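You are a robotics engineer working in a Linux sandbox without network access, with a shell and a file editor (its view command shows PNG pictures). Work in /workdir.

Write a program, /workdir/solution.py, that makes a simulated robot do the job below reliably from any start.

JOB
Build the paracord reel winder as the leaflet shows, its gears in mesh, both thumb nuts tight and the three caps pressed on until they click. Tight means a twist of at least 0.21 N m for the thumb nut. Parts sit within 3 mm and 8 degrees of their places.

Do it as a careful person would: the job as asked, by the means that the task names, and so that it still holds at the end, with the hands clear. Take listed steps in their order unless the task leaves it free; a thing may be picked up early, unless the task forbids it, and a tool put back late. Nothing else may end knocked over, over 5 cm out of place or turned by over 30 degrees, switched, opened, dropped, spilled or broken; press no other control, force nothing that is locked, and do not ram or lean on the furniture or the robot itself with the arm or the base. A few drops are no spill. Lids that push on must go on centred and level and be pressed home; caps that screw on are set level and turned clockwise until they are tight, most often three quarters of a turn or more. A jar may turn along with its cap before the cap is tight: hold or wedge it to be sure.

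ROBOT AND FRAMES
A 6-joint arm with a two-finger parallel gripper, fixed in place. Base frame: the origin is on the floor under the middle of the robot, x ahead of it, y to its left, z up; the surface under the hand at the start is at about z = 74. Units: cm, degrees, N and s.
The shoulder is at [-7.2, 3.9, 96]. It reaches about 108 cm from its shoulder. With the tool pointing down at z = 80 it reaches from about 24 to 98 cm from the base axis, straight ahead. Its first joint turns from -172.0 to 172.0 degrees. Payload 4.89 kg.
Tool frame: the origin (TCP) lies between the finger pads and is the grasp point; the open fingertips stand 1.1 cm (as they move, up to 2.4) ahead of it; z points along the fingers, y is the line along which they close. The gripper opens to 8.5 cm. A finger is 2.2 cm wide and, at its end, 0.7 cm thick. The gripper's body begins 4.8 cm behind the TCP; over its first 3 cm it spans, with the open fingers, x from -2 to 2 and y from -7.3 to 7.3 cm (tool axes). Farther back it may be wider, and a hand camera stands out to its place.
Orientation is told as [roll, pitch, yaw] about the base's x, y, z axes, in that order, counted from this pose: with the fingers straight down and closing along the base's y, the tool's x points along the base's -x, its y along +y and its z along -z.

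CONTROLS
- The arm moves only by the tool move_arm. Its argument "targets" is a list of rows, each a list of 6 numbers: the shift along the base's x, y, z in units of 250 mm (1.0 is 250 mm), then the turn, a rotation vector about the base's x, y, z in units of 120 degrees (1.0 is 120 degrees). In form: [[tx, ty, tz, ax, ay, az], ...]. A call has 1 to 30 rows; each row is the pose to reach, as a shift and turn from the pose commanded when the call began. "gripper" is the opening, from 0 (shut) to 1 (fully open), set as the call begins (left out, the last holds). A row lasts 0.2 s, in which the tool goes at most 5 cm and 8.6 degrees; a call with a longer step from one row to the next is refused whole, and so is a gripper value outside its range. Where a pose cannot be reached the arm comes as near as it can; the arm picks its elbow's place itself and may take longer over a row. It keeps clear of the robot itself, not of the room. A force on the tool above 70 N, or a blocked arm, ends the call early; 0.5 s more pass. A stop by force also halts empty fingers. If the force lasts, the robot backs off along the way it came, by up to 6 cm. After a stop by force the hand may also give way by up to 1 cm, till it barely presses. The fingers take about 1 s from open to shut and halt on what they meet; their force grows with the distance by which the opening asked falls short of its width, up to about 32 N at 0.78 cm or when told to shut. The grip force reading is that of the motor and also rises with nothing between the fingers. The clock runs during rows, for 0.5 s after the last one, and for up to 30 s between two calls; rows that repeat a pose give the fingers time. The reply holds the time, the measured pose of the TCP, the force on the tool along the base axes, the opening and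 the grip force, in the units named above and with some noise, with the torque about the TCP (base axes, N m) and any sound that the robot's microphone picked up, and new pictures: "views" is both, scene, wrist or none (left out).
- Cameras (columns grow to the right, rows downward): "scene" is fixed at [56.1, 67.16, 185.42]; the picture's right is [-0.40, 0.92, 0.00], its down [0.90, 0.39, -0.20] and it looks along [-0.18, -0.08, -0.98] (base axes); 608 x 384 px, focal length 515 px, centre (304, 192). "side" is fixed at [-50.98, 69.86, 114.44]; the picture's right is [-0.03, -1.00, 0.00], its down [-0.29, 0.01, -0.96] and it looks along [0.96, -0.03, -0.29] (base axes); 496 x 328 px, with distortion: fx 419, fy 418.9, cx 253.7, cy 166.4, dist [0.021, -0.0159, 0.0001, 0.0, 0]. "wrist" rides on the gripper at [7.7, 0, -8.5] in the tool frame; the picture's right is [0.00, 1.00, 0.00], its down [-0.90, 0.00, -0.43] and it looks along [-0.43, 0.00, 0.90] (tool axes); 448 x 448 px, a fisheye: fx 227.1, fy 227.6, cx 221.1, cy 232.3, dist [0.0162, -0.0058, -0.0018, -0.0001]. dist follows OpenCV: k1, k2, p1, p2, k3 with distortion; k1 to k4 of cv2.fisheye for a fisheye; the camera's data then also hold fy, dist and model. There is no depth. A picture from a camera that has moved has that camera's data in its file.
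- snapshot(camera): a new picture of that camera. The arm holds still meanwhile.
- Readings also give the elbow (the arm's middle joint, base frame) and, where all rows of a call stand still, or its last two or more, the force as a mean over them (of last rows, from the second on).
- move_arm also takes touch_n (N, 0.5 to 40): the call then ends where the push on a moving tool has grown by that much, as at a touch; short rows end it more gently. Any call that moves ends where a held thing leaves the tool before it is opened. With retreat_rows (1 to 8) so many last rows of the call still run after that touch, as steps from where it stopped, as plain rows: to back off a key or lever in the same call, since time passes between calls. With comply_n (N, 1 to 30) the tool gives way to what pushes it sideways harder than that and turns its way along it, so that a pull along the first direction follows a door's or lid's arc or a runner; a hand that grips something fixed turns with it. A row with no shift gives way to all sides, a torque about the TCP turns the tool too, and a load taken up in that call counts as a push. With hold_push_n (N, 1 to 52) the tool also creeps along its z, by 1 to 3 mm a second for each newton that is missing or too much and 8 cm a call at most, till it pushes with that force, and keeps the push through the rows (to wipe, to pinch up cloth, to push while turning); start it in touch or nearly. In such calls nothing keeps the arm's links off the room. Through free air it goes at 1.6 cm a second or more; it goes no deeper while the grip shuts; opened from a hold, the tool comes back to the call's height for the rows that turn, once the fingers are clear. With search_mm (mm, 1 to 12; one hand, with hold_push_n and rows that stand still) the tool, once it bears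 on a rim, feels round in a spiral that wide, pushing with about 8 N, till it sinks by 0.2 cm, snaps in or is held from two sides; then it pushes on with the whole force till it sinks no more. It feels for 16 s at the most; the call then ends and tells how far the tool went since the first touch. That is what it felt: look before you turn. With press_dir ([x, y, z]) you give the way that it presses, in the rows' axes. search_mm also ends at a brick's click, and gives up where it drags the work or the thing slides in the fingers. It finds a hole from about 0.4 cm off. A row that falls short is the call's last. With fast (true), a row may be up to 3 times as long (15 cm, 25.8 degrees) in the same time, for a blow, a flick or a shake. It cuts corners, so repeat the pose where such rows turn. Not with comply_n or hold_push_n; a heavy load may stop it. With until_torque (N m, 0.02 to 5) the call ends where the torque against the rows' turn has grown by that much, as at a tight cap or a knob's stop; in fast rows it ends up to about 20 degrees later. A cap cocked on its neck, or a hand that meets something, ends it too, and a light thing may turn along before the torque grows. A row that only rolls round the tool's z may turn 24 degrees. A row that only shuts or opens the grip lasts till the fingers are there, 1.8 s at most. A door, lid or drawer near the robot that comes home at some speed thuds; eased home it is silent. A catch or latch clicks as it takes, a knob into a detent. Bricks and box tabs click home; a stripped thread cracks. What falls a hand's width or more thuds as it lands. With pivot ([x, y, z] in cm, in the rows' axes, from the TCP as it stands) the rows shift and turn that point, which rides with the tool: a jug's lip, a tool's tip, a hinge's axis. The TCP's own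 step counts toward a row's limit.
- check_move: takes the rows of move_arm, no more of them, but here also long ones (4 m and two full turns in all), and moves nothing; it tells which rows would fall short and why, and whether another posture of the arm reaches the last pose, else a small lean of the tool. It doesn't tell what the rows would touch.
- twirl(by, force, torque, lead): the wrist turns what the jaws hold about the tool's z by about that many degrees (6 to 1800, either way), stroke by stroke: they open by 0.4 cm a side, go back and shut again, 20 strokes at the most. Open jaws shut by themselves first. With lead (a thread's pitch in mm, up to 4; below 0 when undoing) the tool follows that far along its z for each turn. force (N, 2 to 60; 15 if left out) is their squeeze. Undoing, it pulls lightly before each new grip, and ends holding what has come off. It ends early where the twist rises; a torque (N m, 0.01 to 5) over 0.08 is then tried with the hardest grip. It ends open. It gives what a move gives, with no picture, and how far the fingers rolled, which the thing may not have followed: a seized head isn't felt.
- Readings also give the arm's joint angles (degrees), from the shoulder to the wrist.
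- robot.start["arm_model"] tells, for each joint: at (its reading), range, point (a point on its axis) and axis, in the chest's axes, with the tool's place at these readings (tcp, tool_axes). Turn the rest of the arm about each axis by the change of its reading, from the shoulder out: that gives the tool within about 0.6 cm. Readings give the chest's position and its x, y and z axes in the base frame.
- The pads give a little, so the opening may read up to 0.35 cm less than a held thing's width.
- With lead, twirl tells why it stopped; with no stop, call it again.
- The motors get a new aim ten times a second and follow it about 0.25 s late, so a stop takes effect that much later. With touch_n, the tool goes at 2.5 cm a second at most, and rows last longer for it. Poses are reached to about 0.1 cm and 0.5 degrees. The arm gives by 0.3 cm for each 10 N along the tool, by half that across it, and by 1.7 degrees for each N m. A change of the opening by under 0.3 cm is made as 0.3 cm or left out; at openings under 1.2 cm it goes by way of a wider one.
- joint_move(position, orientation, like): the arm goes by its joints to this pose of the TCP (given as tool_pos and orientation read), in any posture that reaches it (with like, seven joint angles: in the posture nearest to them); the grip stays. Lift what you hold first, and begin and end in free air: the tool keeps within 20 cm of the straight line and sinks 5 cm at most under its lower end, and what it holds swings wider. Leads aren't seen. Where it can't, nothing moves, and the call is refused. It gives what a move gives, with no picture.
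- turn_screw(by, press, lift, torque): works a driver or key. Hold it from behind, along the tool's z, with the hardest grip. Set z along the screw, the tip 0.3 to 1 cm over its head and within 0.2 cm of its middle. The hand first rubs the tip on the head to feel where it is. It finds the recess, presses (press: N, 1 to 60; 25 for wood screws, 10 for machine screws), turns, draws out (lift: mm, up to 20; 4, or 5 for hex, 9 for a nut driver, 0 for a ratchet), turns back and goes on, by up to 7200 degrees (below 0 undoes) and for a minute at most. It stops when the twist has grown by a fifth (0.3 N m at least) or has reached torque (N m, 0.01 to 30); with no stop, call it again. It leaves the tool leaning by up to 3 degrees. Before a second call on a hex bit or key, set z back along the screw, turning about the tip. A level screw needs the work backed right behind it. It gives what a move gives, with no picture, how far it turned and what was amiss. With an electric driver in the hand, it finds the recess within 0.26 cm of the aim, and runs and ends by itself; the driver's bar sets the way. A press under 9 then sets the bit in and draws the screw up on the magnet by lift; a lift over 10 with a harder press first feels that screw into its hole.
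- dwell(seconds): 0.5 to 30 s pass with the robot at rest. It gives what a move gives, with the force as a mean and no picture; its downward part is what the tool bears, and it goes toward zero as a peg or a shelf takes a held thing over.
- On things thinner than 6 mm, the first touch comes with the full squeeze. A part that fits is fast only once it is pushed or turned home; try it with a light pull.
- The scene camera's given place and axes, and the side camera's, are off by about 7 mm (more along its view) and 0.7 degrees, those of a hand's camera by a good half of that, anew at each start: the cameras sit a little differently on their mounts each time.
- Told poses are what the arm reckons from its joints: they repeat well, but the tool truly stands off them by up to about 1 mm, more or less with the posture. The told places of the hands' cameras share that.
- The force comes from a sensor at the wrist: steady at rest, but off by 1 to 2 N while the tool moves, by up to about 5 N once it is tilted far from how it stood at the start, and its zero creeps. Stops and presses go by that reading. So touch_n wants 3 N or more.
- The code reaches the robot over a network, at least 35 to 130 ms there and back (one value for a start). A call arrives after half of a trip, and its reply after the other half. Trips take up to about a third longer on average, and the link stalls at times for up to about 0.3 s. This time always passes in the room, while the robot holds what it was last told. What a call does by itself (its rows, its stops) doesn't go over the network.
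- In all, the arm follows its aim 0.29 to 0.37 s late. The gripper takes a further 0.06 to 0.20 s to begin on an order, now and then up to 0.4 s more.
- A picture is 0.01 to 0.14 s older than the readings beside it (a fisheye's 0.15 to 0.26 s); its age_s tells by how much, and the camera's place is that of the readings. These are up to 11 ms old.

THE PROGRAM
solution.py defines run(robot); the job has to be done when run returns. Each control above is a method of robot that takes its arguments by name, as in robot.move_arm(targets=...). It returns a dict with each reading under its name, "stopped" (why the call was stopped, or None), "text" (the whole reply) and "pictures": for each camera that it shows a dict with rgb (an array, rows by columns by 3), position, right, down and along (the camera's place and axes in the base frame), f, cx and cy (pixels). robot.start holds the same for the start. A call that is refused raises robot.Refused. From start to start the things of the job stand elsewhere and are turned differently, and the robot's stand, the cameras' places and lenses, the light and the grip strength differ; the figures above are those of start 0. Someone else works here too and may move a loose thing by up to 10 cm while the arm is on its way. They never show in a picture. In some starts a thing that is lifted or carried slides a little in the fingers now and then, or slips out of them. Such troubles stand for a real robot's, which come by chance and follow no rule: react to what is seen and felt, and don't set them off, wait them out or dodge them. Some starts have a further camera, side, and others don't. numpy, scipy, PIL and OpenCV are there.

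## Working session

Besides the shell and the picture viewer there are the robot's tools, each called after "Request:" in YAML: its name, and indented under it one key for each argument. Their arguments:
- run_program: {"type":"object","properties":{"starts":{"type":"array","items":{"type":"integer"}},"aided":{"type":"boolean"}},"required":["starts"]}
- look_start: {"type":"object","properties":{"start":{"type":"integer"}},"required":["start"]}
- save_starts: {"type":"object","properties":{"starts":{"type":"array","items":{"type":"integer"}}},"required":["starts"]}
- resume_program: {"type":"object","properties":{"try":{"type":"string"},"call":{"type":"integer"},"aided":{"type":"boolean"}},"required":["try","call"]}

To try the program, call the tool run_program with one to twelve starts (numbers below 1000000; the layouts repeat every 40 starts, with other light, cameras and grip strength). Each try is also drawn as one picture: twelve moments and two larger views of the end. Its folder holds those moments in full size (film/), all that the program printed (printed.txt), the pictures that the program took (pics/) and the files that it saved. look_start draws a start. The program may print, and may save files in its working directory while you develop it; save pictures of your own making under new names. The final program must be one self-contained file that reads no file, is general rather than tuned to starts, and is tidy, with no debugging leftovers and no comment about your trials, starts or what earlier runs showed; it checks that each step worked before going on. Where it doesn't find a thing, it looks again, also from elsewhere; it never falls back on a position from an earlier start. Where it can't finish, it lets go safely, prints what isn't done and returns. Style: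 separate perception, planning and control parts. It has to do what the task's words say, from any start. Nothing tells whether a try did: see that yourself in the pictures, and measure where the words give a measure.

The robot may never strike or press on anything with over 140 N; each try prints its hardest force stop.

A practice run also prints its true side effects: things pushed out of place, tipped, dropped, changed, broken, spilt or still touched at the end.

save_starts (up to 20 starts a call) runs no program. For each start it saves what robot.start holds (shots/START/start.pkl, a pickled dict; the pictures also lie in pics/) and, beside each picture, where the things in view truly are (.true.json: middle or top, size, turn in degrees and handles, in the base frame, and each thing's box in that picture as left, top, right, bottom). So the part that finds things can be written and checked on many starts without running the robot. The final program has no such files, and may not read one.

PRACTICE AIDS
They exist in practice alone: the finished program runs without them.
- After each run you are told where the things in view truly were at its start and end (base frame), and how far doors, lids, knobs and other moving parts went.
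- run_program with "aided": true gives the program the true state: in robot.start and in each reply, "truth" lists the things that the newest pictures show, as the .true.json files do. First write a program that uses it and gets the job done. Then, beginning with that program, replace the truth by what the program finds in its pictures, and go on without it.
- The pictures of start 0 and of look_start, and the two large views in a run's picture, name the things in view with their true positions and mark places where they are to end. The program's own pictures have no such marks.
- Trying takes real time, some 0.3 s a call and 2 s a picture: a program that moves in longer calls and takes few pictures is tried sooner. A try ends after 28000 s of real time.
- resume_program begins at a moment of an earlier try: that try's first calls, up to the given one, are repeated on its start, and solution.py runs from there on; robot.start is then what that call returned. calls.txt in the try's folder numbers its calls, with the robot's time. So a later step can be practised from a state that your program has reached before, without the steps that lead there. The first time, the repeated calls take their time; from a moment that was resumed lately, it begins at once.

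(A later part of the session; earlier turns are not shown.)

```bash
cd /workdir && cat src/25_kit.py src/30_site.py
```

```text
# ----------------------------------------------------------------------------------------------
# The kit: its parts and their places, as the leaflet shows them
# ----------------------------------------------------------------------------------------------

BASE_LENGTH, BASE_WIDTH, BASE_TOP = 30.5, 9.0, 1.35
PIN_X = (-12.95, -7.365, -1.585, 2.973, 9.444)
PIN_TOP = (6.8, 8.22, 6.87, 10.87, 6.8)
SLOT_X = 13.43
LABEL = (-7.29, 3.78, -4.38, -3.04)
PLATE_HALF = (12.8, 2.0)
BASE_TOUCH, PLATE_PRESSES = (13.0, -2.5), (-10.3, 6.4)     # bare places for the fingertips
NUT_TRAVEL = 0.76
GUIDE_EYE = np.array([(-0.2, -0.95, 7.0), (0.2, 0.95, 8.9)])


def base_shape():
    x, y = BASE_LENGTH / 2, BASE_WIDTH / 2
    shape = Shape(0.2).frame(-x, x, -y, y, BASE_TOP).frame(-x, x, -y, y, 0.0, 0.3).block(-x, x, -y, y, 0, BASE_TOP)
    shape.frame(*LABEL, BASE_TOP, 0.5).frame(SLOT_X - 0.23, SLOT_X + 0.23, -0.64, 0.64, BASE_TOP)
    for pin, top in zip(PIN_X, PIN_TOP):
        shape.drum(0.38, BASE_TOP, top - 0.1, pin)
    return shape


def tube_shape(radius, height):
    shape = Shape(0.1).ring(radius, height).ring(0.42, height).drum(radius, 0, height)
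    return shape.ring(radius, 0.0, weight=0.4).ring(0.42, 0.0)


def nut_shape():
    shape = Shape(0.1).ring(1.36, 1.38).ring(0.44, 1.38).ring(1.36, 0.55, weight=0.5).drum(1.36, 0.55, 1.38)
    return shape.ring(0.8, 0.05).ring(0.8, 0.55).ring(0.44, 0.05).drum(0.8, 0.05, 0.55, weight=0)


def cap_shape():
    shape = Shape(0.1).ring(0.96, 1.4, weight=0.3).ring(1.18, 1.05).ring(1.18, 0.0, weight=0.5).ring(0.5, 0.0)
    return shape.drum(1.18, 0, 1.05).drum(0.96, 1.05, 1.4, weight=0)


def gear_shape(teeth, root, tip, hub, squared):
    shape = Shape().drum(tip, 0, 1.0, weight=0).drum(1.03, 1.0, hub).ring(1.03, hub).ring(0.43, 0.0)
    for index, z, side in itertools.product(range(teeth), (0.0, 1.0), (-1, 1)):
        shape.line(*carry(upright(0, 0, z, 360 * index / teeth), [(root, 0.25 * side, 0), (tip, 0.11 * side, 0)]))
    if not squared:
        return shape.ring(0.43, hub)
    shape.frame(-0.66, 0.66, -0.66, 0.66, 4.7).ring(0.43, 4.7).posts(0.66, 0.66, hub, 4.7, 0.3)
    return shape.block(-0.66, 0.66, -0.66, 0.66, hub, 4.7)


def plate_shape():
    x, y = PLATE_HALF
    shape = Shape(0.15).frame(-x, x, -y, y, 0.8).block(-x, x, -y, y, 0, 0.8).ring(0.555, 0.8, -8.41)
    for x, radius in ((-11.2, 0.43), (-5.6, 1.1), (0.175, 0.43), (4.74, 1.1), (11.2, 0.43)):
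        shape.ring(radius, 0.8, x)
    return shape


def reel_shape():
    shape = Shape().ring(3.1, 4.1).ring(3.1, 0.3, weight=0.5).frame(-0.72, 0.72, -0.72, 0.72, 4.1, 2.0)
    return shape.drum(3.1, 3.8, 4.1, weight=0).drum(3.1, 0, 0.3, weight=0).drum(1.43, 0.3, 3.8)


def crank_shape():
    shape = Shape().ring(1.53, 1.4).ring(1.53, 0.0, weight=0.4).drum(1.53, 0, 1.4).frame(-0.71, 0.71, -0.71, 0.71, 1.4)
    shape.drum(0.81, 0.73, 3.6, -3.78, weight=0.4).ring(0.52, 4.0, -3.78, weight=0.3).block(-4.5, -1, -0.75, 0.75, 0, 0.73)
    for y, z in itertools.product((-0.75, 0.75), (0.0, 0.73)):
        shape.line((-1.4, y, z), (-4.5, y, z))
    return shape.drum(0.55, 3.6, 4.0, -3.78, weight=0)


def guide_shape():
    shape = Shape().drum(0.44, 1.35, 7.0).drum(0.76, 0.9, 1.35).ring(0.76, 1.35).ring(0.76, 0.9, weight=0.5)
    shape.block(-0.18, 0.18, -0.58, 0.58, 0, 0.9).frame(-0.18, 0.18, -0.58, 0.58, 0).posts(0.18, 0.58, 0, 0.9)
    shape.clear.append(GUIDE_EYE)
    for radius in (0.58, 0.95):
        eye = [(0.0, radius * x, 7.9 + radius * y) for x, y, _ in map(heading, range(0, 360, 20))]
        for index, corner in enumerate(eye):
            shape.line(eye[index - 1], corner)
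    return shape


def holder_shape():
    """The wooden block in which the cord guide stands."""
    return Shape().frame(-2.8, 2.8, -2.8, 2.8, 0.95).block(-2.8, 2.8, -2.8, 2.8, -0.5, 0.95)


def sticks_shape():
    """The wooden sticks on which the bridge plate lies."""
    return Shape().block(-8.3, -6.3, -3.2, 3.2, -1.2, 0).block(6.3, 8.3, -3.2, 3.2, -1.2, 0).block(-7, 7, -1, 1, -1.2, 0)


@dataclass(eq=False)
class Kind:
    """A kind of part."""
    name: str
    shape: Shape
    radius: float
    height: float
    face: tuple = ()           # inner radius, outer radius and height of a ring of even colour
    tints: tuple = ()          # how that colour may show against the table's wood
    width: float = 0.0         # where the fingers take it
    tips: tuple = ()           # heights of the fingertips over its foot, the best first
    period: int = 0            # the turn after which it looks the same; 0 if it is round
    oblong: tuple = ()         # half the length and width of its face, if that is a rectangle
    turns: tuple = (0,)        # the turns to try when looking for it
    look_alikes: tuple = (0,)  # further turns after which it looks nearly the same
    rest: float = 0.0          # height of its foot while it lies ready
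    stand: Shape = None        # what it then lies on, if not the table
    wiggles: tuple = ()        # the turns to and fro that bring it into line with its seat
    tilts: tuple = (0,)        # the tilts about its y axis in which it can rest on a table
    spins: tuple = ()          # its turns about its own axis in these tilts, where they matter
    slack: float = 3.0         # how far from the first of these it may be let go, to fall into it
    waists: tuple = ()         # (x, z, width) of the places at which it can be taken when fallen
    reversible: bool = False   # whether either end can be its foot

    def __post_init__(self):
        self.lying = self.shape + self.stand if self.stand else self.shape

    def rests(self):
        """The poses in which it can rest, with its middle over the origin and its lowest point at z = 0."""
        for tilt, spin in itertools.zip_longest(self.tilts, self.spins, fillvalue=0):
            frame = pose(axes=rotation((0, tilt, 0))) @ upright(0, 0, -self.height / 2, spin)
            yield tilt, shifted(frame, -carry(frame, np.vstack(self.shape.solids()))[:, 2].min() * UP)


BRASS = [(-0.07, 0.5, 0.05), (-0.32, -0.15, 0.7)]     # in plain light and in glare
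STEEL, BLACK, WHITE = [(-0.33, -0.4, 0.55)], [(-0.29, -0.41, -0.5)], [(-0.33, -0.4, 0.7)]
BLUE, RED, YELLOW = [(-0.82, -1.23, -0.4)], [(0.98, -0.4, -0.2)], [(-0.19, 0.75, 0.45)]
ORANGE, PALE_WOOD = [(0.6, 0.2, 0.3)], [(-0.08, 0.05, 0.3)]
BASE = Kind("base", base_shape(), 15.9, max(PIN_TOP))
BUSH = Kind("bush", tube_shape(0.89, 0.87), 0.9, 0.87, (0.5, 0.8, 0.87), BRASS, 1.8, (0.2,),
            tilts=(0, 90), waists=((0, 0.45, 1.8),), slack=40, reversible=True)
PILLAR = Kind("pillar", tube_shape(0.9, 3.4), 0.9, 3.4, (0.5, 0.8, 3.4), STEEL, 1.8, (1.0, 2.1),
              tilts=(0, 90), waists=((0, 1.7, 1.8), (0, 2.6, 1.8), (0, 0.8, 1.8)), slack=6, reversible=True)
NUT = Kind("thumb nut", nut_shape(), 1.4, 1.4, (0.6, 1.25, 1.4), BRASS, 2.78, (0.3,),
           tilts=(0, 90, 180), waists=((0, 0.95, 2.78),), slack=15)
CAP = Kind("cap", cap_shape(), 1.2, 1.4, (0.0, 1.0, 1.4), BLACK, 2.36, (0.25,),
           tilts=(0, 90, 180), waists=((0, 0.6, 2.36),), slack=30)
SMALL_GEAR = Kind("small gear", gear_shape(12, 1.5, 2.04, 3.45, True), 2.05, 4.7, (0.7, 1.5, 1.0), BLUE,
                  2.07, (1.8, 2.3), period=90, turns=range(0, 30, 4), look_alikes=range(0, 90, 30),
                  wiggles=(12, 20), tilts=(0, 109), waists=((0, 0.5, 4.02), (0, 2.6, 2.07)), slack=30)
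MIDDLE_GEAR = Kind("middle gear", gear_shape(18, 2.4, 2.97, 2.4, False), 3.0, 2.4, (1.2, 2.4, 1.0), WHITE,
                   2.07, (1.25,), period=20, turns=range(0, 20, 3),
                   wiggles=(12, 20, 20), tilts=(0, 144, 180), waists=((0, 0.5, 5.9),), slack=55)
LARGE_GEAR = Kind("large gear", gear_shape(20, 2.7, 3.25, 3.45, True), 3.25, 4.7, (1.2, 2.7, 1.0), RED,
                  2.07, (1.3, 2.0), period=90, turns=range(0, 18, 3), look_alikes=range(0, 90, 18),
                  wiggles=(12, 20, 20), tilts=(0, 124), waists=((0, 0.5, 6.45),), slack=40)
PLATE = Kind("bridge plate", plate_shape(), 13.0, 0.8, (0.6, 1.8, 0.8), YELLOW,
             4.0, (-0.7, 0.0, 0.15), period=360, oblong=PLATE_HALF, turns=(-2, 0, 2, 178, 180, 182),
             rest=1.2, stand=sticks_shape(), wiggles=(1.5, 1.5))
REEL = Kind("reel", reel_shape(), 3.1, 4.1, (1.2, 2.9, 4.1), ORANGE,
            6.2, (1.2, 2.0), period=90, turns=range(0, 90, 9),
            wiggles=(12, 25, 35), tilts=(0, 90), waists=((0, 3.9, 6.2),), slack=25)
CRANK = Kind("crank", crank_shape(), 4.6, 4.0, (0.9, 1.4, 1.4), BLACK,
             3.08, (0.25,), period=360, turns=range(0, 360, 6), wiggles=(12, 25, 35),
             tilts=(0, 90, 90), spins=(0, 101, -101), waists=((-3.78, 2.8, 1.62), (-3.78, 3.2, 1.62)), slack=15)
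GUIDE = Kind("cord guide", guide_shape(), 4.0, 8.9, (1.2, 2.7, 0.95), PALE_WOOD + STEEL + BLACK,
             0.94, (4.6, 5.3, 5.9, 3.9, 3.2, 2.4), period=180, oblong=(2.8, 2.8), turns=(-4, 0, 4), look_alikes=(0, 90),
             rest=0.5, stand=holder_shape(), wiggles=(20, 10, 28), tilts=(93.4, 88.4), spins=(0, 90), slack=60,
             waists=tuple((0, z, 0.94) for z in (4.4, 5.2, 3.6, 6.0)))


@dataclass(eq=False)
class Step:
    """A part's place on the base, and the height of its foot where it first meets pin or slot."""
    kind: Kind
    x: float
    z: float
    entry: float
    yaw: float = 0.0

    @property
    def seat(self):
        return upright(self.x, 0, self.z, self.yaw)

    @property
    def leeway(self):
        """How far over its seat the part may stay when it is let go: a nut is yet to be turned down, a cap to be pressed."""
        return {NUT: NUT_TRAVEL + 0.22, CAP: 0.5}.get(self.kind, 0.3)

    def holds(self, kind, frame):
        """Whether a part of this kind, in this pose on the base, is in this step's place."""
        x, y, z = carry(inverse(self.seat), frame[:3, 3])
        return kind is self.kind and tilt_of(frame) < 8 and math.hypot(x, y) < 0.3 and -0.2 < z < self.leeway


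def on_pin(kind, pin, z, yaw=0.0):
    return Step(kind, PIN_X[pin], z, PIN_TOP[pin], yaw)


STEPS = [on_pin(BUSH, 1, 1.38), on_pin(BUSH, 2, 1.38), on_pin(BUSH, 3, 1.38),
         on_pin(SMALL_GEAR, 3, 2.28), on_pin(MIDDLE_GEAR, 2, 2.28, 10.0), on_pin(LARGE_GEAR, 1, 2.28),
         on_pin(PILLAR, 0, 1.38), on_pin(PILLAR, 4, 1.38),
         Step(PLATE, (PIN_X[0] + PIN_X[4]) / 2, 4.8, max(PIN_TOP)),
         on_pin(NUT, 0, 5.6), on_pin(NUT, 4, 5.6),
         on_pin(REEL, 3, 5.76), on_pin(CRANK, 1, 5.76, 90.0),
         on_pin(CAP, 1, PIN_TOP[1] - 0.86), on_pin(CAP, 2, PIN_TOP[2] - 0.86), on_pin(CAP, 3, PIN_TOP[3] - 0.86),
         Step(GUIDE, SLOT_X, 0.42, BASE_TOP)]


@dataclass(eq=False)
class Part:
    """A loose part; `stocked` while it is still on the holder or sticks in which it came."""
    kind: Kind
    frame: np.ndarray
    stocked: bool = False

    @property
    def shape(self):
        return self.kind.lying if self.on_stand else self.kind.shape

    @property
    def position(self):
        return self.frame[:3, 3]

    @property
    def middle(self):
        return carry(self.frame, self.kind.height / 2 * UP)

    @property
    def on_stand(self):
        return self.stocked and self.kind.stand is not None

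    @property
    def fallen(self):
        return tilt_of(self.frame) > 30

    def at(self, frame):
        return Part(self.kind, frame, self.stocked)
# ----------------------------------------------------------------------------------------------
# Perception: the table and the leaflet
# ----------------------------------------------------------------------------------------------

TABLE_HEIGHT, TABLE_SIZE = 74.0, np.array([91.6, 57.5])
LEAFLET_WIDTH, LEAFLET_LENGTH, LEAFLET_LEAN = 42.3, 30.2, 28.0


def grid(xs, ys, z=0.0):
    """Points of a level grid, rows along y and columns along x."""
    x, y = np.meshgrid(xs, ys)
    return np.stack([x, y, np.full(x.shape, z)], -1)


def colours_at(views, points, screens=()):
    """The colour of each point in each view, NaN where the view does not show it."""
    colours = np.array([sample(view.colour, view.project(points)) for view in views])
    for colour, view in zip(colours, views):
        colour[~view.shows(points, screens=screens)] = np.nan
    return colours


def mean_seen(values, axis=0):
    """Mean of the values that are not NaN; NaN where there are none."""
    count = np.isfinite(values).sum(axis)
    return np.where(count > 0, np.nansum(values, axis) / np.maximum(count, 1), np.nan)


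@dataclass
class Table:
    """The top's middle, with x along it and y away from the robot, and half its length and depth."""
    frame: np.ndarray
    half: np.ndarray

    @property
    def z(self):
        return self.frame[2, 3]

    @property
    def radius(self):
        return np.linalg.norm(self.half)

    def nearest(self, point):
        """The point of the top, well inside its outline, that is nearest to this one."""
        return carry(self.frame, (*np.clip(carry(inverse(self.frame), point)[:2], 4.0 - self.half, self.half - 4.0), 0.0))

    def inset(self, points):
        """How far inside the top's outline these points lie."""
        return (self.half - np.abs(carry(inverse(self.frame), points)[..., :2])).min(-1)

    def cells(self, step, rim=0.0):
        return carry(self.frame, grid(*(np.arange(rim - half, half - rim, step) for half in self.half)))


def best_rectangle(image, corner, step, half, band):
    """The pose and score of the rectangle along whose sides a level map falls off the most.

    The map's rows run along y and its columns along x, from `corner` in steps of `step`.
    """
    size = len(image)
    middle = np.array(image.shape[::-1]) / 2 - 0.5
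    span, reach = np.round(2 * half / step).astype(int), np.round(half / step).astype(int)
    shift, best = max(1, round(band / step)), (0.0, None)
    turn_step = min(3.0, math.degrees(band / half[0]))
    for yaw in np.arange(-90.0, 90.0, turn_step):
        level = cv2.warpAffine(image, cv2.getRotationMatrix2D(tuple(middle), yaw, 1.0), (size, size), borderValue=np.nan)
        score = np.zeros_like(level)
        for axis, length, distance in ((1, span[1], reach[0]), (0, span[0], reach[1])):
            fall = np.clip(np.nan_to_num(np.roll(level, shift, axis) - np.roll(level, -shift, axis)), -0.25, 0.25)
            fall = cv2.blur(fall, (1, length) if axis else (length, 1), borderType=cv2.BORDER_CONSTANT)
            score += (np.roll(fall, -distance, axis) - np.roll(fall, distance, axis)) * length / (2 * span.sum())
        _, top, _, place = cv2.minMaxLoc(score)
        if top > best[0]:
            centre = corner + step * (np.r_[middle, 0] + rotation((0, 0, yaw)) @ np.r_[place - middle, 0])
            best = top, upright(*centre, yaw)
    return best


def find_table(views, centre):
    """The wooden top near this point: a rectangle that is redder than the room round it."""
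    points = grid(*(np.arange(-100.0, 100.0) + c for c in centre[:2]), TABLE_HEIGHT)
    redness = mean_seen(colours_at(views, points))[..., 0].astype(np.float32)
    score, frame = best_rectangle(np.clip(redness, 0.05, 0.6), points[0, 0], 1.0, TABLE_SIZE / 2, 2.0)
    if score < 0.04:
        return None
    if frame[:2, 1] @ frame[:2, 3] < 0:
        frame = turned(frame, (0, 0, 180))
    return refine_table(Table(frame, TABLE_SIZE / 2), views)


def refine_table(table, views):
    """Moves each side of the table to where the redness falls off most steeply."""
    across, best = np.arange(-3.5, 3.6, 0.25), None
    for turn in np.arange(-2.0, 2.1, 0.5):
        frame, sides, total = table.frame @ upright(0, 0, 0, turn), [], 0.0
        for side in range(4):
            distance, length = table.half[side % 2], table.half[1 - side % 2] - 4
            band = carry(frame @ upright(0, 0, 0, 90 * side), grid(distance + across, np.arange(-length, length, 2.0)))
            redness = np.clip(mean_seen(colours_at(views, band)[..., 0]), -0.1, 0.6)
            fall = np.nansum(np.clip(redness[:, :-4] - redness[:, 4:], -0.2, 0.2), 0)
            sides.append(distance + (across[2:-2][fall.argmax()] if fall.max() > 0.5 else 0.0))
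            total += fall.max()
        if best is None or total > best[0]:
            best = total, frame, np.reshape(sides, (2, 2))
    _, frame, (high, low) = best
    return Table(frame @ upright(*(high - low) / 2, 0), (high + low) / 2)


def leaflet_sheet(foot):
    """The frame of the leaflet's face from that of its lower edge: y runs up the sheet."""
    return foot @ pose(axes=rotation((90 - LEAFLET_LEAN, 0, 0)))


@functools.cache
def leaflet_shape():
    half = LEAFLET_WIDTH / 2
    return Shape(0.5).frame(-half, half, 0, LEAFLET_LENGTH, 0).block(-half, half, 0, LEAFLET_LENGTH, -0.3, 0)


def find_leaflet(views, table):
    """The lower edge of the leaflet: a bright sheet that leans back, with wood round it."""
    half = LEAFLET_WIDTH / 2
    rim = [((x, 0), (0, -1)) for x in np.arange(1 - half, half, 2.0)]
    rim += [((side * half, y), (side, 0)) for side in (-1, 1) for y in np.arange(1.0, 26.0, 2.0)]
    place, outward = np.array(rim).transpose(1, 0, 2)
    place, outward = np.c_[place, np.zeros(len(rim))], np.c_[outward, np.zeros(len(rim))]
    best = (0.0, None)
    for turn in (-8, -4, 0, 4, 8):
        axes = table.frame @ upright(0, 0, 0, turn)
        feet = carry(axes, grid(np.arange(half - table.half[0], table.half[0] - half), np.arange(-12, table.half[1] - 8)))
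        feet = feet.reshape(-1, 1, 3)
        inner, outer = (colours_at(views, feet + (place + side * outward) @ leaflet_sheet(axes)[:3, :3].T)
                        for side in (-0.8, 0.8))
        step = np.minimum(outer[..., 0] - inner[..., 0], 0.3) + 0.3 * np.minimum(inner[..., 2] - outer[..., 2], 0.8)
        score = np.nansum(mean_seen(step), -1) / len(rim)
        if score.max() > best[0]:
            best = score.max(), pose(feet[score.argmax(), 0], axes[:3, :3])
    return best[1] if best[0] > 0.15 else None


def refine_leaflet(foot, views):
    values, _ = align(leaflet_shape(), views, lambda values, _: leaflet_sheet(slide(foot, values)), (1, 1, 3),
                      reaches=(8, 6, 4, 3, 2, 1.5))
    return slide(foot, values)
```

```bash
cd /workdir && cat src/35_parts.py
```

```text
# ----------------------------------------------------------------------------------------------
# Perception: the base and the parts
# ----------------------------------------------------------------------------------------------

# Yellowness, saturation and brightness, each in units of how much the wood varies in it.
COLOUR_AXES = np.array([(-14.5, 8.2, 0.0), (3.3, 5.8, 0.0), (0.0, 0.0, 2.9)])
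FAINT_LIKENESS, LEAST_LIKENESS, SURE_LIKENESS = 0.26, 0.35, 0.45
SURE_EVIDENCE, LEAST_SUPPORT = 28.0, 0.45
ON_PIN_DOUBT, PROPPED_DOUBT = 0.55, 1.6      # the freer a pose is, the more evidence it needs
PROP_HEIGHTS = (0.7, 1.4, 2.2)
SEARCH_ORDER = (PLATE, LARGE_GEAR, SMALL_GEAR, MIDDLE_GEAR, REEL, CRANK, GUIDE, NUT, CAP, PILLAR, BUSH)


class Scene:
    """What is known of the work place."""

    def __init__(self, table):
        self.table, self.leaflet, self.base = table, None, None
        self.loose = []      # parts on the table
        self.built = {}      # step: its part's pose on the base
        self.lost = []       # parts that have to be found again, as they were last known
        self.missing = []    # lost parts that a search has not found
        self.stands = []     # (shape, pose) of what a part has lain on
        self.blocked = []    # poses of the tool at which it has been held up

    def lose(self, parts):
        self.loose = [part for part in self.loose if part not in parts]
        self.lost += parts

    def take_up(self, part):
        self.loose.remove(part)
        if part.on_stand:
            self.stands.append((part.kind.stand, part.frame))

    def raise_all(self, height):
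        """Corrects the height of the table and of all that is on it."""
        self.table.frame, self.leaflet, self.base = (shifted(frame, height * UP) for frame in (self.table.frame, self.leaflet, self.base))
        for part in self.loose:
            part.frame = shifted(part.frame, height * UP)

    def assembly(self, without=None):
        """The base and what is on it, as (shape, pose) pairs."""
        base = [] if self.base is None or without is BASE else [(BASE.shape, self.base)]
        return base + [(step.kind.shape, self.base @ frame) for step, frame in self.built.items() if step is not without]

    def things(self, without=None):
        loose = [(part.shape, part.frame) for part in self.loose if part is not without]
        return self.assembly(without) + loose + self.stands

    def screens(self, without=None):
        """All that may hide something."""
        return [(leaflet_shape(), leaflet_sheet(self.leaflet))] + self.things(without)

    def bare(self, points):
        """Which points lie over the table, but not over the leaflet or the base."""
        x, y, _ = np.moveaxis(carry(inverse(self.leaflet), points), -1, 0)
        free = (self.table.inset(points) > -0.5) & ((np.abs(x) > LEAFLET_WIDTH / 2 + 0.3) | (y < -0.3))
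        x, y, _ = np.moveaxis(carry(inverse(self.base), points), -1, 0)
        return free & ((np.abs(x) > BASE_LENGTH / 2) | (np.abs(y) > BASE_WIDTH / 2))

    def wood(self, view):
        """The colour of the table in this view."""
        if view.wood is None:
            points = self.table.cells(2.0, 2.0).reshape(-1, 3)
            points = points[self.bare(points) & view.shows(points, self.screens())]
            nearest = points[np.argsort(np.linalg.norm(points - view.eye, axis=1))[:400]]
            view.wood = np.median(sample(view.colour, view.project(nearest)), 0) if len(nearest) else np.zeros(3)
        return view.wood


def square_cells(centre, reach, step):
    return grid(*(np.arange(-reach, reach, step) + c for c in centre[:2]), centre[2])


def find_base(views, scene):
    """The base: a grey rectangle on the wood, with its white label on the -y side."""
    table = scene.table
    points = square_cells(table.frame[:3, 3] + BASE_TOP * UP, table.radius, 0.5)
    redness = mean_seen(colours_at(views, points, scene.screens()[:1]))[..., 0].astype(np.float32)
    redness[table.inset(points) < 0] = np.nan
    score, frame = best_rectangle(-redness, points[0, 0], 0.5, np.array([BASE_LENGTH, BASE_WIDTH]) / 2, 0.8)
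    if score < 0.1:
        return None
    label = grid(np.arange(LABEL[0], LABEL[1], 0.25), np.arange(LABEL[2] + 0.3, LABEL[3], 0.25), BASE_TOP).reshape(-1, 3)
    frames = [shifted(turned(frame, (0, 0, turn)), -BASE_TOP * UP) for turn in (0, 180)]
    return max(frames, key=lambda option: np.nan_to_num(mean_seen(colours_at(views, carry(option, label))[..., 2].ravel())))


def fit_mount(views, base):
    """How the hand camera sits on its mount, and the base's exact pose, from views of the base."""
    def place(values, view):
        view.remount(values[3:])
        return slide(base, values)

    values, support = align(BASE.shape, views, place, (1, 1, 3) + (0.5,) * 6, reaches=(9, 7, 5, 4, 3, 2, 1.5, 1.5))
    return values[3:], slide(base, values), support


def fit_base(views, scene):
    """The base's exact pose from close views of it, and the share of its edges found."""
    values, support = align(BASE.shape, views, lambda values, _: slide(scene.base, values), (1, 1, 3),
                            (9, 7, 5, 4, 3, 2, 1.5), scene.screens(BASE))
    return slide(scene.base, values), support


def tint_match(contrast, tints):
    """About 1 where a contrast has one of these tints, about 0 where it has none or another one."""
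    contrast, tints = contrast @ COLOUR_AXES.T, tints @ COLOUR_AXES.T
    strengths = np.linalg.norm(tints, axis=1)
    amount = np.maximum(contrast @ tints.T, 0.0) / strengths ** 2
    purity = amount * strengths / (np.linalg.norm(contrast, axis=-1, keepdims=True) + 1e-6)
    return (np.tanh(2.0 * amount) * purity ** 2).max(-1)


def tint_map(views, scene, points):
    """The points' colours against the wood's, from the views that look most nearly down on them."""
    total, weights = np.zeros(points.shape), np.full(points.shape[:-1] + (1,), 1e-12)
    bare = scene.bare(points)
    for view in views:
        way = view.eye - points
        distance = np.linalg.norm(way, axis=-1)
        seen = bare & (way[..., 2] > 0.5 * distance)
        seen[seen] = view.shows(points[seen], scene.screens()[:1] + scene.assembly())
        if seen.any():
            weight = (way[seen, 2:] / distance[seen, None]) ** 6 / distance[seen, None] ** 2
            total[seen] += weight * (sample(view.colour, view.project(points[seen])) - scene.wood(view))
            weights[seen] += weight
    return (total / weights).astype(np.float32)


def ring_mean(image, inner, outer, step):
    ticks = np.arange(-math.ceil(outer / step), math.ceil(outer / step) + 1) * step
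    radius = np.hypot(*np.meshgrid(ticks, ticks))
    kernel = np.clip(np.minimum(radius - inner, outer - radius) / step + 0.5, 0.0, 1.0)
    return cv2.filter2D(image, -1, kernel / kernel.sum())


def covers(part, points, margin):
    """Which points lie over or under a loose part."""
    return part.shape.lies_over(part.frame, points - 10.0 * UP, margin)


def likely_places(kind, tints, points, known):
    """Poses at which a level map of tints may show this kind of part, the most likely first."""
    step, (inner, outer, z) = points[0, 1, 0] - points[0, 0, 0], kind.face
    if kind.oblong:
        yellowness = np.clip(tints @ COLOUR_AXES[0] / (COLOUR_AXES[0] @ kind.tints[0]), -0.5, 1.0).astype(np.float32)
        for part in known:
            yellowness[covers(part, points, 0.6)] = 0.0
        _, frame = best_rectangle(0.25 * yellowness[::2, ::2], points[0, 0], 2 * step, np.array(kind.oblong), 0.5)
        return [] if frame is None else [shifted(frame, -z * UP)]
    rim = 1.53 if kind is CRANK else kind.radius
    contrast = ring_mean(tints, inner, outer, step) - ring_mean(tints, rim + 0.1, rim + 0.7, step)
    merit = (tint_match(contrast, kind.tints) * np.linalg.norm(contrast @ COLOUR_AXES.T, axis=-1) ** 0.5).astype(np.float32)
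    peaks = (merit > 0.1) & (merit == cv2.dilate(merit, np.ones((7, 7))))
    spots = points[peaks][np.argsort(-merit[peaks])]
    for part in known:
        spots = spots[~covers(part, spots, 0.6 * rim)]
    return [pose(spot - z * UP) for spot in spots[:24]]


def face_points(part):
    """Points at which a view from above shows the part's colour."""
    if part.fallen or part.kind is GUIDE and not part.stocked:
        body = part.kind.shape.solids()[0]
        return carry(part.frame, 0.7 * body + 0.3 * body.mean(0))
    inner, outer, z = part.kind.face
    return carry(part.frame, [radius * heading(yaw) + z * UP for radius in np.linspace(inner, outer, 3) for yaw in range(0, 360, 30)])


def best_views(part, views, screens, count=3):
    """The nearest views that show most of this part."""
    face = face_points(part)
    clear = [view for view in views if view.shows(face, screens).mean() > 0.55]
    return sorted(clear, key=lambda view: np.linalg.norm(view.eye - face[0]) + gap(view.eye, face[0]))[:count]


def edge_scores(shape, frame, views, screens, shifts=np.zeros((1, 3))):
    """How clearly the views show the shape's edges after each of these small shifts, from 0 to 1."""
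    found, possible = np.zeros(len(shifts)), 1e-9
    for view in views:
        edges = edges_in_view(shape, frame, view, screens)
        if len(edges):
            pixels = view.project(carry(frame, edges[:, :3]) + shifts[:, None])
            found += view.edge_strength(pixels, outline(edges, frame, view)[1]) @ edges[:, 6]
            possible += edges[:, 6].sum()
    return found / possible


def colour_match(part, views, scene):
    tints = np.array([np.median(sample(view.colour, view.project(face_points(part))), 0) - scene.wood(view) for view in views])
    return tint_match(tints, part.kind.tints).max()


def likeness(part, views, scene, screens):
    """How much the views look like this part, by edges and colour, from 0 to 1."""
    return edge_scores(part.shape, part.frame, views, screens)[0] * math.sqrt(colour_match(part, views, scene))


def sharp_edges(shape, frame, view, screens=()):
    """The length (px) of the edges in the view that this pose fits sharply; it can be compared between poses."""
    edges = edges_in_view(shape, frame, view, screens)
    if not len(edges):
        return 0.0
    pixels, normals = outline(edges, frame, view)
    offset, clearness = view.nearest_edges(pixels, normals, 1.5)
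    overlap = np.exp(-((pixels[:, None] - pixels) ** 2).sum(-1) / 1.5 ** 2).sum(1)
    return ((clearness * np.exp(-(offset / 0.7) ** 2) - 0.12) / overlap).sum()


def evidence(part, views, scene, screens):
    """How much speaks for this part in this pose, by edges and colour; a long part has to show more edges."""
    views = best_views(part, views, screens, 4)
    if not views:
        return 0.0
    edges = sum(sharp_edges(part.shape, part.frame, view, screens) for view in views)
    return edges * math.sqrt(colour_match(part, views, scene)) / max(1.0, part.kind.height / 3.5)


def best_shift(part, views, screens, reach, turns=(0.0,)):
    """The part moved a little, in one of these turns, to where it fits the edges best."""
    ticks = np.arange(-reach, reach + 0.01, 0.1)
    shifts, best = grid(ticks, ticks).reshape(-1, 3), (-1.0, part.frame)
    for turn in turns:
        option = turned(part.frame, (0, 0, turn), part.middle)
        scores = edge_scores(part.shape, option, views, screens, shifts)
        if scores.max() > best[0]:
            best = scores.max(), shifted(option, shifts[scores.argmax()])
    return part.at(best[1])


def has_heading(part):
    """Whether the part looks different when it is turned about the upright."""
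    return bool(part.kind.period) or 30 < tilt_of(part.frame) < 170


def fit_part(part, views, scene, screens, reach=0.5, turns=(0.0,), look_alikes=(0.0,)):
    """The part where the views show it near this pose, and its likeness there; None if they do not show the place."""
    views = best_views(part, views, screens)
    if not views:
        return None, 0.0
    screens = [screen for screen in screens if gap(screen[1][:3, 3], part.position) < 30]
    if reach > 1.5:
        part, reach = best_shift(part, views, screens, reach), 0.5
    part = best_shift(part, views, screens, reach, turns)
    values, _ = align(part.shape, views, lambda values, _: slide(part.frame, values, part.middle),
                      (0.3, 0.3, 3.0 if has_heading(part) else 1e-3), screens=screens)
    part = best_shift(part.at(slide(part.frame, values, part.middle)), views, screens, 0.0, look_alikes)
    return part, likeness(part, views, scene, screens)


def find_parts(kinds, views, scene, centre, reach):
    """Parts of these kinds (one for each entry) that lie ready round this point and are not yet known."""
    maps, found = {}, []
    for kind in sorted(set(kinds), key=SEARCH_ORDER.index):
        level, wanted, fits = round(kind.rest + kind.face[2], 1), kinds.count(kind), []
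        known, screens = scene.loose + found, scene.screens() + [(part.shape, part.frame) for part in found]
        if level not in maps:
            points = square_cells((*centre[:2], scene.table.z + level), reach, 0.2)
            maps[level] = tint_map(views, scene, points), points
        for frame in likely_places(kind, *maps[level], known):
            part, score = fit_part(Part(kind, frame, True), views, scene, screens,
                                   {REEL: 2.4, PLATE: 1.2}.get(kind, 0.5), kind.turns, kind.look_alikes)
            if score > LEAST_LIKENESS and not any(covers(other, part.position[None], 0.5)[0] for other in known):
                if all(gap(part.position, other.position) > 1.0 for _, other in fits):
                    fits.append((score, part))
            if sum(score > SURE_LIKENESS for score, _ in fits) >= wanted:
                break
        found += [part for _, part in sorted(fits, key=lambda fit: -fit[0])[:wanted]]
    return found


def rough_scores(shape, frame, places, views, screens):
    """How well the shape's outline from above, moved from the origin to each place, fits the blurred views."""
    edges = shape.visible(1e3 * frame[2, :3])
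    edges = edges[::1 + len(edges) // 60]
    found, seen = np.zeros(len(places)), np.full(len(places), 1e-9)
    for view in views:
        near = np.linalg.norm(places[:, :2] - view.eye[:2], axis=1) < 0.8 * (view.eye[2] - places[:, 2])
        near[near] = view.shows(places[near] + 0.7 * UP, screens)
        if near.any():
            normals = outline(edges, shifted(frame, places[near].mean(0)), view)[1]
            pixels = view.project((carry(frame, edges[:, :3]) + places[near, None]).astype(np.float32))
            found[near] += view.edge_strength(pixels, normals, 1.3) @ edges[:, 6] / edges[:, 6].sum()
            seen[near] += 1
    return found / seen


def known_edges(view, scene):
    """The points at which this view shows edges of what is known."""
    return np.vstack([carry(frame, edges_in_view(shape, frame, view)[:, :3]) for shape, frame in scene.screens()])


def find_fallen(kind, places, views, scene):
    """The best evidence of a part of this kind that rests in any way at one of these places, and that part.

    The lettering of the base's label is full of edges, so only the first guesses may lie there.
    """
    screens, found = scene.screens(), [(0.0, None)]
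    on_label = Shape().block(*LABEL, 0.0, BASE_TOP).contains(carry(inverse(scene.base), places), 1.0)
    views = [view.ignoring(known_edges(view, scene)) for view in views]
    for tilt, rest in kind.rests():
        step = min(15, round(30 / max(kind.radius, kind.height / 2)))
        yaws = range(0, 360, step) if 0 < tilt < 180 else range(0, min(kind.period, 360) or 1, step)
        scores = np.array([rough_scores(kind.shape, upright(0, 0, 0, yaw) @ rest, places, views, screens) for yaw in yaws])
        for rank in range(5):
            turn, index = np.unravel_index((scores * (~on_label | (rank < 2))).argmax(), scores.shape)
            near = np.linalg.norm(places - places[index], axis=1) < 1.5
            scores[np.ix_(np.abs(wrap(np.array(yaws) - yaws[turn])) < 90, near)] = 0.0
            part = Part(kind, upright(*places[index], yaws[turn]) @ rest)
            part, _ = fit_part(part, views, scene, screens, 0.3, (-step / 3, 0, step / 3) if len(yaws) > 1 else (0,),
                               (0,) if tilt else kind.look_alikes)
            if part:
                found.append((evidence(part, views, scene, screens), part))
    return max(found, key=lambda option: option[0])


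def find_propped(part, views, scene):
    """The best evidence that a part rests near this pose, but on top of something or with one side on it, and that part."""
    screens, shape, found = scene.screens(), part.kind.shape, []
    views = [view.ignoring(known_edges(view, scene)) for view in views]
    corners = np.vstack(shape.solids())
    floor = carry(part.frame, corners)[:, 2].min()
    starts = [shifted(part.frame, prop * UP) for prop in PROP_HEIGHTS]
    for turn, prop in itertools.product(range(0, 360, 45), PROP_HEIGHTS):
        axis = heading(yaw_of(part.frame) + turn)
        span = 0.8 * np.ptp(carry(part.frame, corners) @ np.cross(UP, axis))
        frame = turned(part.frame, math.degrees(math.atan2(prop, span)) * axis, part.middle)
        starts.append(shifted(frame, (floor - carry(frame, corners)[:, 2].min()) * UP))

    def fitted(start):
        def place(values, _=None):
            return shifted(turned(start.frame, values[3:], start.middle), values[:3])

        return part.at(place(align(shape, views, place, (0.3, 0.3, 0.3, 5, 5, 5), (5, 3, 2, 1.5), screens)[0]))

    for start in starts:
        option = fitted(best_shift(part.at(start), views, screens, 0.8))
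        found.append((evidence(option, views, scene, screens) / PROPPED_DOUBT, option))
    return max(found, key=lambda option: option[0])


def find_on_pin(step, views, scene):
    """The best evidence that a step's part has come down on its pin or slot, at any height, and that part."""
    kind, screens, found = step.kind, scene.screens(), [(0.0, None)]
    turns, look_alikes = ((0,), (0,)) if kind.oblong else (kind.turns, kind.look_alikes)
    for height in np.arange(0.0, step.entry - step.z, 0.25):
        part = Part(kind, scene.base @ shifted(step.seat, height * UP))
        part, score = fit_part(part, views, scene, screens, 0.1, turns, look_alikes)
        if score > LEAST_LIKENESS:
            found.append((evidence(part, views, scene, screens) / ON_PIN_DOUBT, part))
    return max(found, key=lambda option: option[0])


def is_seated(step, view, scene):
    """Whether a view shows a step's part on its seat, or a nut on top of its stud."""
    part = Part(step.kind, scene.base @ shifted(step.seat, NUT_TRAVEL * UP * (step.kind is NUT)))
    return fit_part(part, [view], scene, scene.screens(), 0.1, (-6, 0, 6) if step.kind.period else (0,))[1] > FAINT_LIKENESS


def has_moved(part, view, scene):
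    """Whether a near view shows that a loose part is no longer where it was."""
    way = view.eye - part.position
    if way[2] < gap(view.eye, part.position) or way[2] > 35:
        return False
    fitted, score = fit_part(part, [view], scene, scene.screens(part), 0.3)
    return fitted is not None and score < FAINT_LIKENESS


def assembly_edges(view, scene, screens):
    """The edges in this view of the base and of the parts that cannot turn out of place on it, in the base's frame."""
    shape = Shape()
    fixed = [(step, step.kind, seat) for step, seat in scene.built.items() if step.kind is PLATE or not step.kind.period]
    for item, kind, seat in [(BASE, BASE, pose())] + fixed:
        edges = edges_in_view(kind.shape, scene.base @ seat, view, scene.screens(item) + screens)
        shape.add(carry(seat, edges[:, :3]), edges[:, 3:6] @ seat[:3, :3].T, edges[:, 6] * (1.0 if kind is BASE else 0.4))
    return shape


def refit_base(view, scene, screens=()):
    """The base's pose as this view shows it; None if it is not within a few millimetres of where it was."""
    shape = assembly_edges(view, scene, list(screens))

    def fitted(start):
        values, support = align(shape, [view], lambda values, _: slide(start, values), (0.3, 0.3, 0.7), (5, 3, 2, 1.5))
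        return sharp_edges(shape, slide(start, values), view), support, slide(start, values)

    score, support, here = fitted(scene.base)
    shifts = grid(*2 * [np.arange(-2.0, 2.01, 0.1)]).reshape(-1, 3)
    rival, _, there = fitted(shifted(scene.base, shifts[edge_scores(shape, scene.base, [view], (), shifts).argmax()]))
    return here if support > LEAST_SUPPORT and (rival < 1.08 * score or gap(here[:3, 3], there[:3, 3]) < 0.2) else None


def fit_held(kind, held, view):
    """A held part's pose in the tool frame, taking its height for granted; None if it has slid or tipped."""
    frame, ahead = view.tool @ held, heading(yaw_of(view.tool))
    pads = carry(view.tool, (finger_reach(view.opening) - 0.7) * UP)
    spins = kind.period and kind is not GUIDE

    def fitted(shift=(0.0, 0.0, 0.0), spin=0.0, tip=0.0):
        def place(values, _=None):
            return turned(slide(shifted(frame, shift), values[:3] + spin * UP), (tip + values[3]) * view.tool[:3, 1], pads)

        values, _ = align(kind.shape, [view], place, (0.15, 0.1, 3.0 if spins else 1e-3, 5.0 if tip else 1e-3), (4, 2.5, 1.5))
        return sharp_edges(kind.shape, place(values), view) - 0.15 * abs(spin), place(values)

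    score, best = max((fitted(spin=spin) for spin in ((0, -6, 6, -12, 12) if spins else (0,))), key=lambda fit: fit[0])
    shifts = [*np.outer((-1.0, -0.7, -0.4, 0.4, 0.7, 1.0), ahead), *np.outer((-0.5, -1.0, -1.6), UP)]
    slid = [rival - 4.5 for rival, there in map(fitted, shifts) if np.linalg.norm(there[:3, 3] - best[:3, 3]) > 0.25]
    tipped = [rival - 10.0 for rival, there in (fitted(tip=tip) for tip in (-22, -11, 11, 22)) if tilt_of(inverse(best) @ there) > 9]
    return inverse(view.tool) @ best if max(slid + tipped) < 1.2 * score else None
```

```bash
cd /workdir && cat src/60_control.py src/70_job.py
```

```text
# ----------------------------------------------------------------------------------------------
# Control: moving the arm
# ----------------------------------------------------------------------------------------------

STROKE = 90.0        # the turn of one stroke on a nut
ARM_GIVE = 0.03      # how far the arm gives along the tool for each newton


class Trouble(Exception):
    """Something did not go as planned."""


def steps_between(start, goal, stride, swing=8.0):
    """Poses from start (left out) to goal, at most `stride` cm and `swing` degrees apart."""
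    shift, turn = goal[:3, 3] - start[:3, 3], rotation_vector(goal[:3, :3] @ start[:3, :3].T)
    count = max(1, math.ceil(np.linalg.norm(shift) / stride), math.ceil(np.linalg.norm(turn) / swing))
    return [turned(shifted(start, shift * share), turn * share) for share in np.arange(1, count + 1) / count]


def rolls(tool, angle, swing):
    """Poses that roll the tool about its own axis, clockwise as seen from behind, at most `swing` degrees apart."""
    count = max(1, math.ceil(abs(angle) / swing))
    return [turned(tool, angle * share * tool[:3, 2]) for share in np.arange(1, count + 1) / count]


class Arm:
    """The robot's arm, moved by poses of the tool, with its latest readings."""

    def __init__(self, robot):
        self.robot = robot
        self.mount = np.zeros(6)
        self.heard = ""
        self.free_push = 0.0
        self.load_width = 0.0    # the opening round what the fingers are meant to hold
        self._read(robot.start)
        self.aim = self.tool

    def _read(self, reply):
        self.reply = reply
        self.tool = pose(reply["tool_pos"], Rotation.from_euler("xyz", reply["orientation"], degrees=True).as_matrix() @ TOOL_DOWN)
        self.opening = min(max(reply["grip_width"], 0.0), FULL_OPENING)
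        self.push = reply.get("mean force", reply["force"])[2] - self.free_push
        self.stopped = reply["stopped"] or ""
        self.heard += f" {reply.get('heard', '')}"

    def _call(self, poses, views="none", **options):
        """One call through these poses.  Rows count from the aim, which the readings keep in check."""
        rows = [np.r_[(tool[:3, 3] - self.aim[:3, 3]) / 25.0, rotation_vector(tool[:3, :3] @ self.aim[:3, :3].T) / 120.0].tolist()
                for tool in poses]
        try:
            self._read(self.robot.move_arm(targets=rows, views=views, **options))
        except self.robot.Refused as refusal:
            raise Trouble(f"a move was refused: {refusal}") from refusal
        shift = self.tool[:3, 3] - poses[-1][:3, 3]
        turn = rotation_vector(self.tool[:3, :3] @ poses[-1][:3, :3].T)
        yielded = self.stopped or "hold_push_n" in options
        if yielded or np.linalg.norm(shift[:2]) > 0.3 or np.linalg.norm(turn) > 1.5:
            self.aim = shifted(self.tool, -ARM_GIVE * max(0.0, self.push - 2.0) * UP)
        elif abs(self.push) < 2.5:
            self.aim = turned(shifted(poses[-1], 0.3 * shift), 0.3 * turn)
        else:
            self.aim = poses[-1]
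        if not yielded and np.linalg.norm(shift) > 2.0:
            self.stopped = "it fell short"
        if self.load_width and (self.opening < self.load_width - 0.6 or "left the tool" in self.stopped):
            raise Trouble("the part has slipped")

    def follow(self, route, stride=4.5, settle=1, views="none", **options):
        """Goes through these poses; tells whether it got to the end without a stop."""
        poses = [self.aim]
        for tool in route:
            if not np.allclose(tool, poses[-1], atol=0.01):
                poses += steps_between(poses[-1], tool, stride)
        poses = poses[1:] + poses[-1:] * max(settle, len(poses) == 1)
        while poses:
            poses, count = steps_between(self.aim, poses[0], 4.8, 8.3) + poses[1:], 1
            while count < min(len(poses), 30) and np.trace(poses[count][:3, :3] @ self.aim[:3, :3].T) > -0.9:
                count += 1
            batch, poses = poses[:count], poses[count:]
            self._call(batch, "none" if poses else views, **options)
            if self.stopped:
                return False
        return True

    def tare(self):
        """Takes the present force reading as that of a hand in free air."""
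        self.free_push += self.push
        self.push = 0.0

    def rise(self, height, stride=1.0, **options):
        return self.follow([shifted(self.aim, height * UP)], stride, **options)

    def sink(self, depth, force, stride=0.2):
        """Goes slowly down; tells whether it got there without a push of this force."""
        return self.follow([shifted(self.aim, -depth * UP)], stride, 2, touch_n=force)

    def ease_off(self):
        """Takes away the push on what is under the hand."""
        if self.push > 3.0:
            self.rise(ARM_GIVE * self.push)

    def bear_down(self, force, poses, **options):
        """Pushes straight down with this force through these poses."""
        self._call(poses, hold_push_n=float(np.clip(force + self.free_push, 1.0, 52.0)), press_dir=[0, 0, -1], **options)

    def give_way(self):
        """Pushes down and lets a chamfer lead the held part in."""
        self.bear_down(8.0, [self.aim] * 8, comply_n=1.5)

    def feel_round(self):
        """Feels in a spiral for the hole."""
        self.bear_down(8.0, [self.aim] * 10, search_mm=3.0)

    def wiggle(self, about, angle):
        """Turns to and fro about the upright through a point, with a light push."""
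        shares = np.sin(np.linspace(0.0, 2 * math.pi, 29))
        self.bear_down(5.0, [turned(self.aim, (0, 0, angle * share), about) for share in shares])

    def stroke(self, end, opening, torque, swing):
        """Turns back open, then clockwise to the end pose with the fingers shut; tells whether the twist rose to `torque`."""
        ahead = wrap(yaw_of(self.aim) - yaw_of(end))
        centring = steps_between(self.aim, turned(end, ahead * UP), 1.0)
        back = rolls(centring[-1], ahead - STROKE, 23.0)
        self._call([self.aim, *centring, *back, back[-1]], gripper=opening / FULL_OPENING)
        self._call([self.aim, *rolls(self.aim, STROKE, swing)], gripper=0.0, until_torque=torque)
        return "torque" in self.stopped

    def rub_round(self, force, angle, torque):
        """Turns clockwise while pushing down; tells whether the twist rose to `torque`."""
        self.bear_down(force, [self.aim] * 10)
        self.bear_down(force, rolls(self.aim, angle, 3.0), until_torque=torque)
        return "torque" in self.stopped

    def grip(self, opening, views="none"):
        self.load_width = 0.0
        self._call([self.aim] * 2, views, gripper=min(1.0, opening / FULL_OPENING))

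    def view(self):
        """The hand camera's picture from the latest call, or a new one."""
        if "wrist" not in self.reply["pictures"]:
            self._call([self.aim], "wrist")
        return View(self.reply["pictures"]["wrist"], self.tool, self.opening, self.mount)

    def scene_view(self):
        return View(self.robot.snapshot(camera="scene")["pictures"]["scene"])
# ----------------------------------------------------------------------------------------------
# The job
# ----------------------------------------------------------------------------------------------

MOST_ROUNDS = 20     # for one step


class Builder:
    """Takes the leaflet's steps one by one."""

    def __init__(self, robot):
        self.arm = Arm(robot)
        self.lookout = Lookout(self.arm)
        self.scene = self.lookout.scene
        self.hand = Hand(self.arm, self.scene)
        self.base_moved = False
        self.done = []

    def get_ready(self):
        """Finds everything, and feels for the base's height, on which all else rests."""
        scene = self.scene
        close = self.lookout.survey()
        proud = self.hand.press(carry(scene.base, (*BASE_TOUCH, BASE_TOP)), 6.0)
        scene.raise_all(proud)
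        self.lookout.calibrate(close)

    def aim_at(self, part, grasp):
        """Looks at the part from over its grasp and corrects both; tells whether the grasp still holds good."""
        self.hand.go(shifted(grasp.tool, HEADROOM * UP), grasp.opening, "wrist")
        view = self.arm.view()
        if not self.lookout.review(view):
            return False
        seen, _ = fit_part(part, [view], self.scene, self.scene.screens(part), 0.3)
        if seen is None:
            return True
        moved = gap(seen.position, part.position)
        grasp.tool, part.frame = seen.frame @ inverse(part.frame) @ grasp.tool, seen.frame
        return moved < 0.4

    def advance(self, step):
        """Moves one part for this step: to its seat if it can, else to a better place on the table."""
        move = plan_move(self.scene, step)
        if move is None:
            raise Impasse(f"the hand cannot get at the {step.kind.name}")
        if isinstance(move, Push):
            self.hand.push(move)
        elif self.aim_at(move.part, move.grasp):
            self.hand.take(move.part, move.grasp)
            if move.to_seat:
                self.install(step, move.release)
            else:
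                self.hand.set_down(move.release)

    def install(self, step, release):
        """Sets the held part on its seat and sees that it stays there; the caps and the guide are felt for later."""
        arm, hand, scene = self.arm, self.hand, self.scene
        goal = hand.hover(step, release.frame)
        if goal is None:
            self.base_moved = True
            raise Trouble("the base is not where it was")
        arm.heard = ""
        hand.lower(step, goal)
        if step.kind is CAP and "snap" not in arm.heard:
            arm.sink(0.8, 16.0, 0.1)
        hand.let_go(release.opening, "wrist")
        if step.kind in (CAP, GUIDE) or is_seated(step, arm.view(), scene):
            scene.lost.pop()
            scene.built[step] = step.seat

    def secure(self, step):
        """Does what a part needs once it is on its seat."""
        if step.kind is PLATE:
            self.hand.seat_plate(step)
        elif step.kind is NUT:
            self.hand.screw_down(step)
        elif step.kind is CAP and "snap" not in self.arm.heard:
            self.hand.press_cap(step)
        elif step.kind is GUIDE:
            self.hand.seat_guide(step)

    def find_lost(self, step):
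        """Looks for each part that is not known to be in its place; that of this step may turn out to be on its seat."""
        scene = self.scene
        while scene.lost:
            part = self.lookout.search(scene.lost[0], step)
            lost = scene.lost.pop(0)
            if part is None:
                scene.missing.append(lost)
            elif step.holds(part.kind, inverse(scene.base) @ part.frame):
                scene.built[step] = step.seat
            else:
                scene.loose.append(part)

    def regain(self, step):
        """Empties the hand and brings the scene up to date; a missing part is looked for again once it is needed."""
        scene = self.scene
        if self.hand.part:
            self.hand.get_free()
        if self.base_moved:
            self.lookout.relocate_base()
            self.base_moved = False
        for _ in range(2):
            self.find_lost(step)
            if step in scene.built or any(part.kind is step.kind for part in scene.loose):
                return
            scene.lost, scene.missing = scene.missing, []
        raise Impasse(f"a {step.kind.name} is not to be found")

    def complete(self, step):
        scene, reason = self.scene, f"the {step.kind.name} does not get to its place"
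        for _ in range(MOST_ROUNDS):
            try:
                self.regain(step)
                if step not in scene.built:
                    self.advance(step)
                if step in scene.built:
                    self.secure(step)
                    self.done.append(step)
                    return
            except Trouble as trouble:
                reason = str(trouble)
                if scene.built.pop(step, None) is not None:
                    self.arm.rise(HEADROOM)
                    scene.lost.append(Part(step.kind, scene.base @ step.seat))
        raise Impasse(reason)

    def withdraw(self):
        """Sets down whatever is in the hand and takes the hand clear of the work."""
        with contextlib.suppress(Trouble, Impasse):
            if self.hand.part:
                self.hand.get_free()
        with contextlib.suppress(Trouble):
            if self.hand.part:
                self.arm.sink(self.arm.tool[2, 3] - self.scene.table.z, 5.0, 0.4)
                self.hand.let_go(self.hand.grasp.width + 1.0)
            if self.scene.base is not None:
                self.lookout.look_at(self.scene.base[:3, 3], 36.0, 24.0)


def run(robot):
    builder = None
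    try:
        builder = Builder(robot)
        builder.get_ready()
        for step in STEPS:
            builder.complete(step)
    except (Trouble, Impasse) as reason:
        left = [step.kind.name for step in STEPS if builder is None or step not in builder.done]
        print(f"Stopped because {reason}. Not fitted: {', '.join(left)}.")
    if builder:
        builder.withdraw()
```

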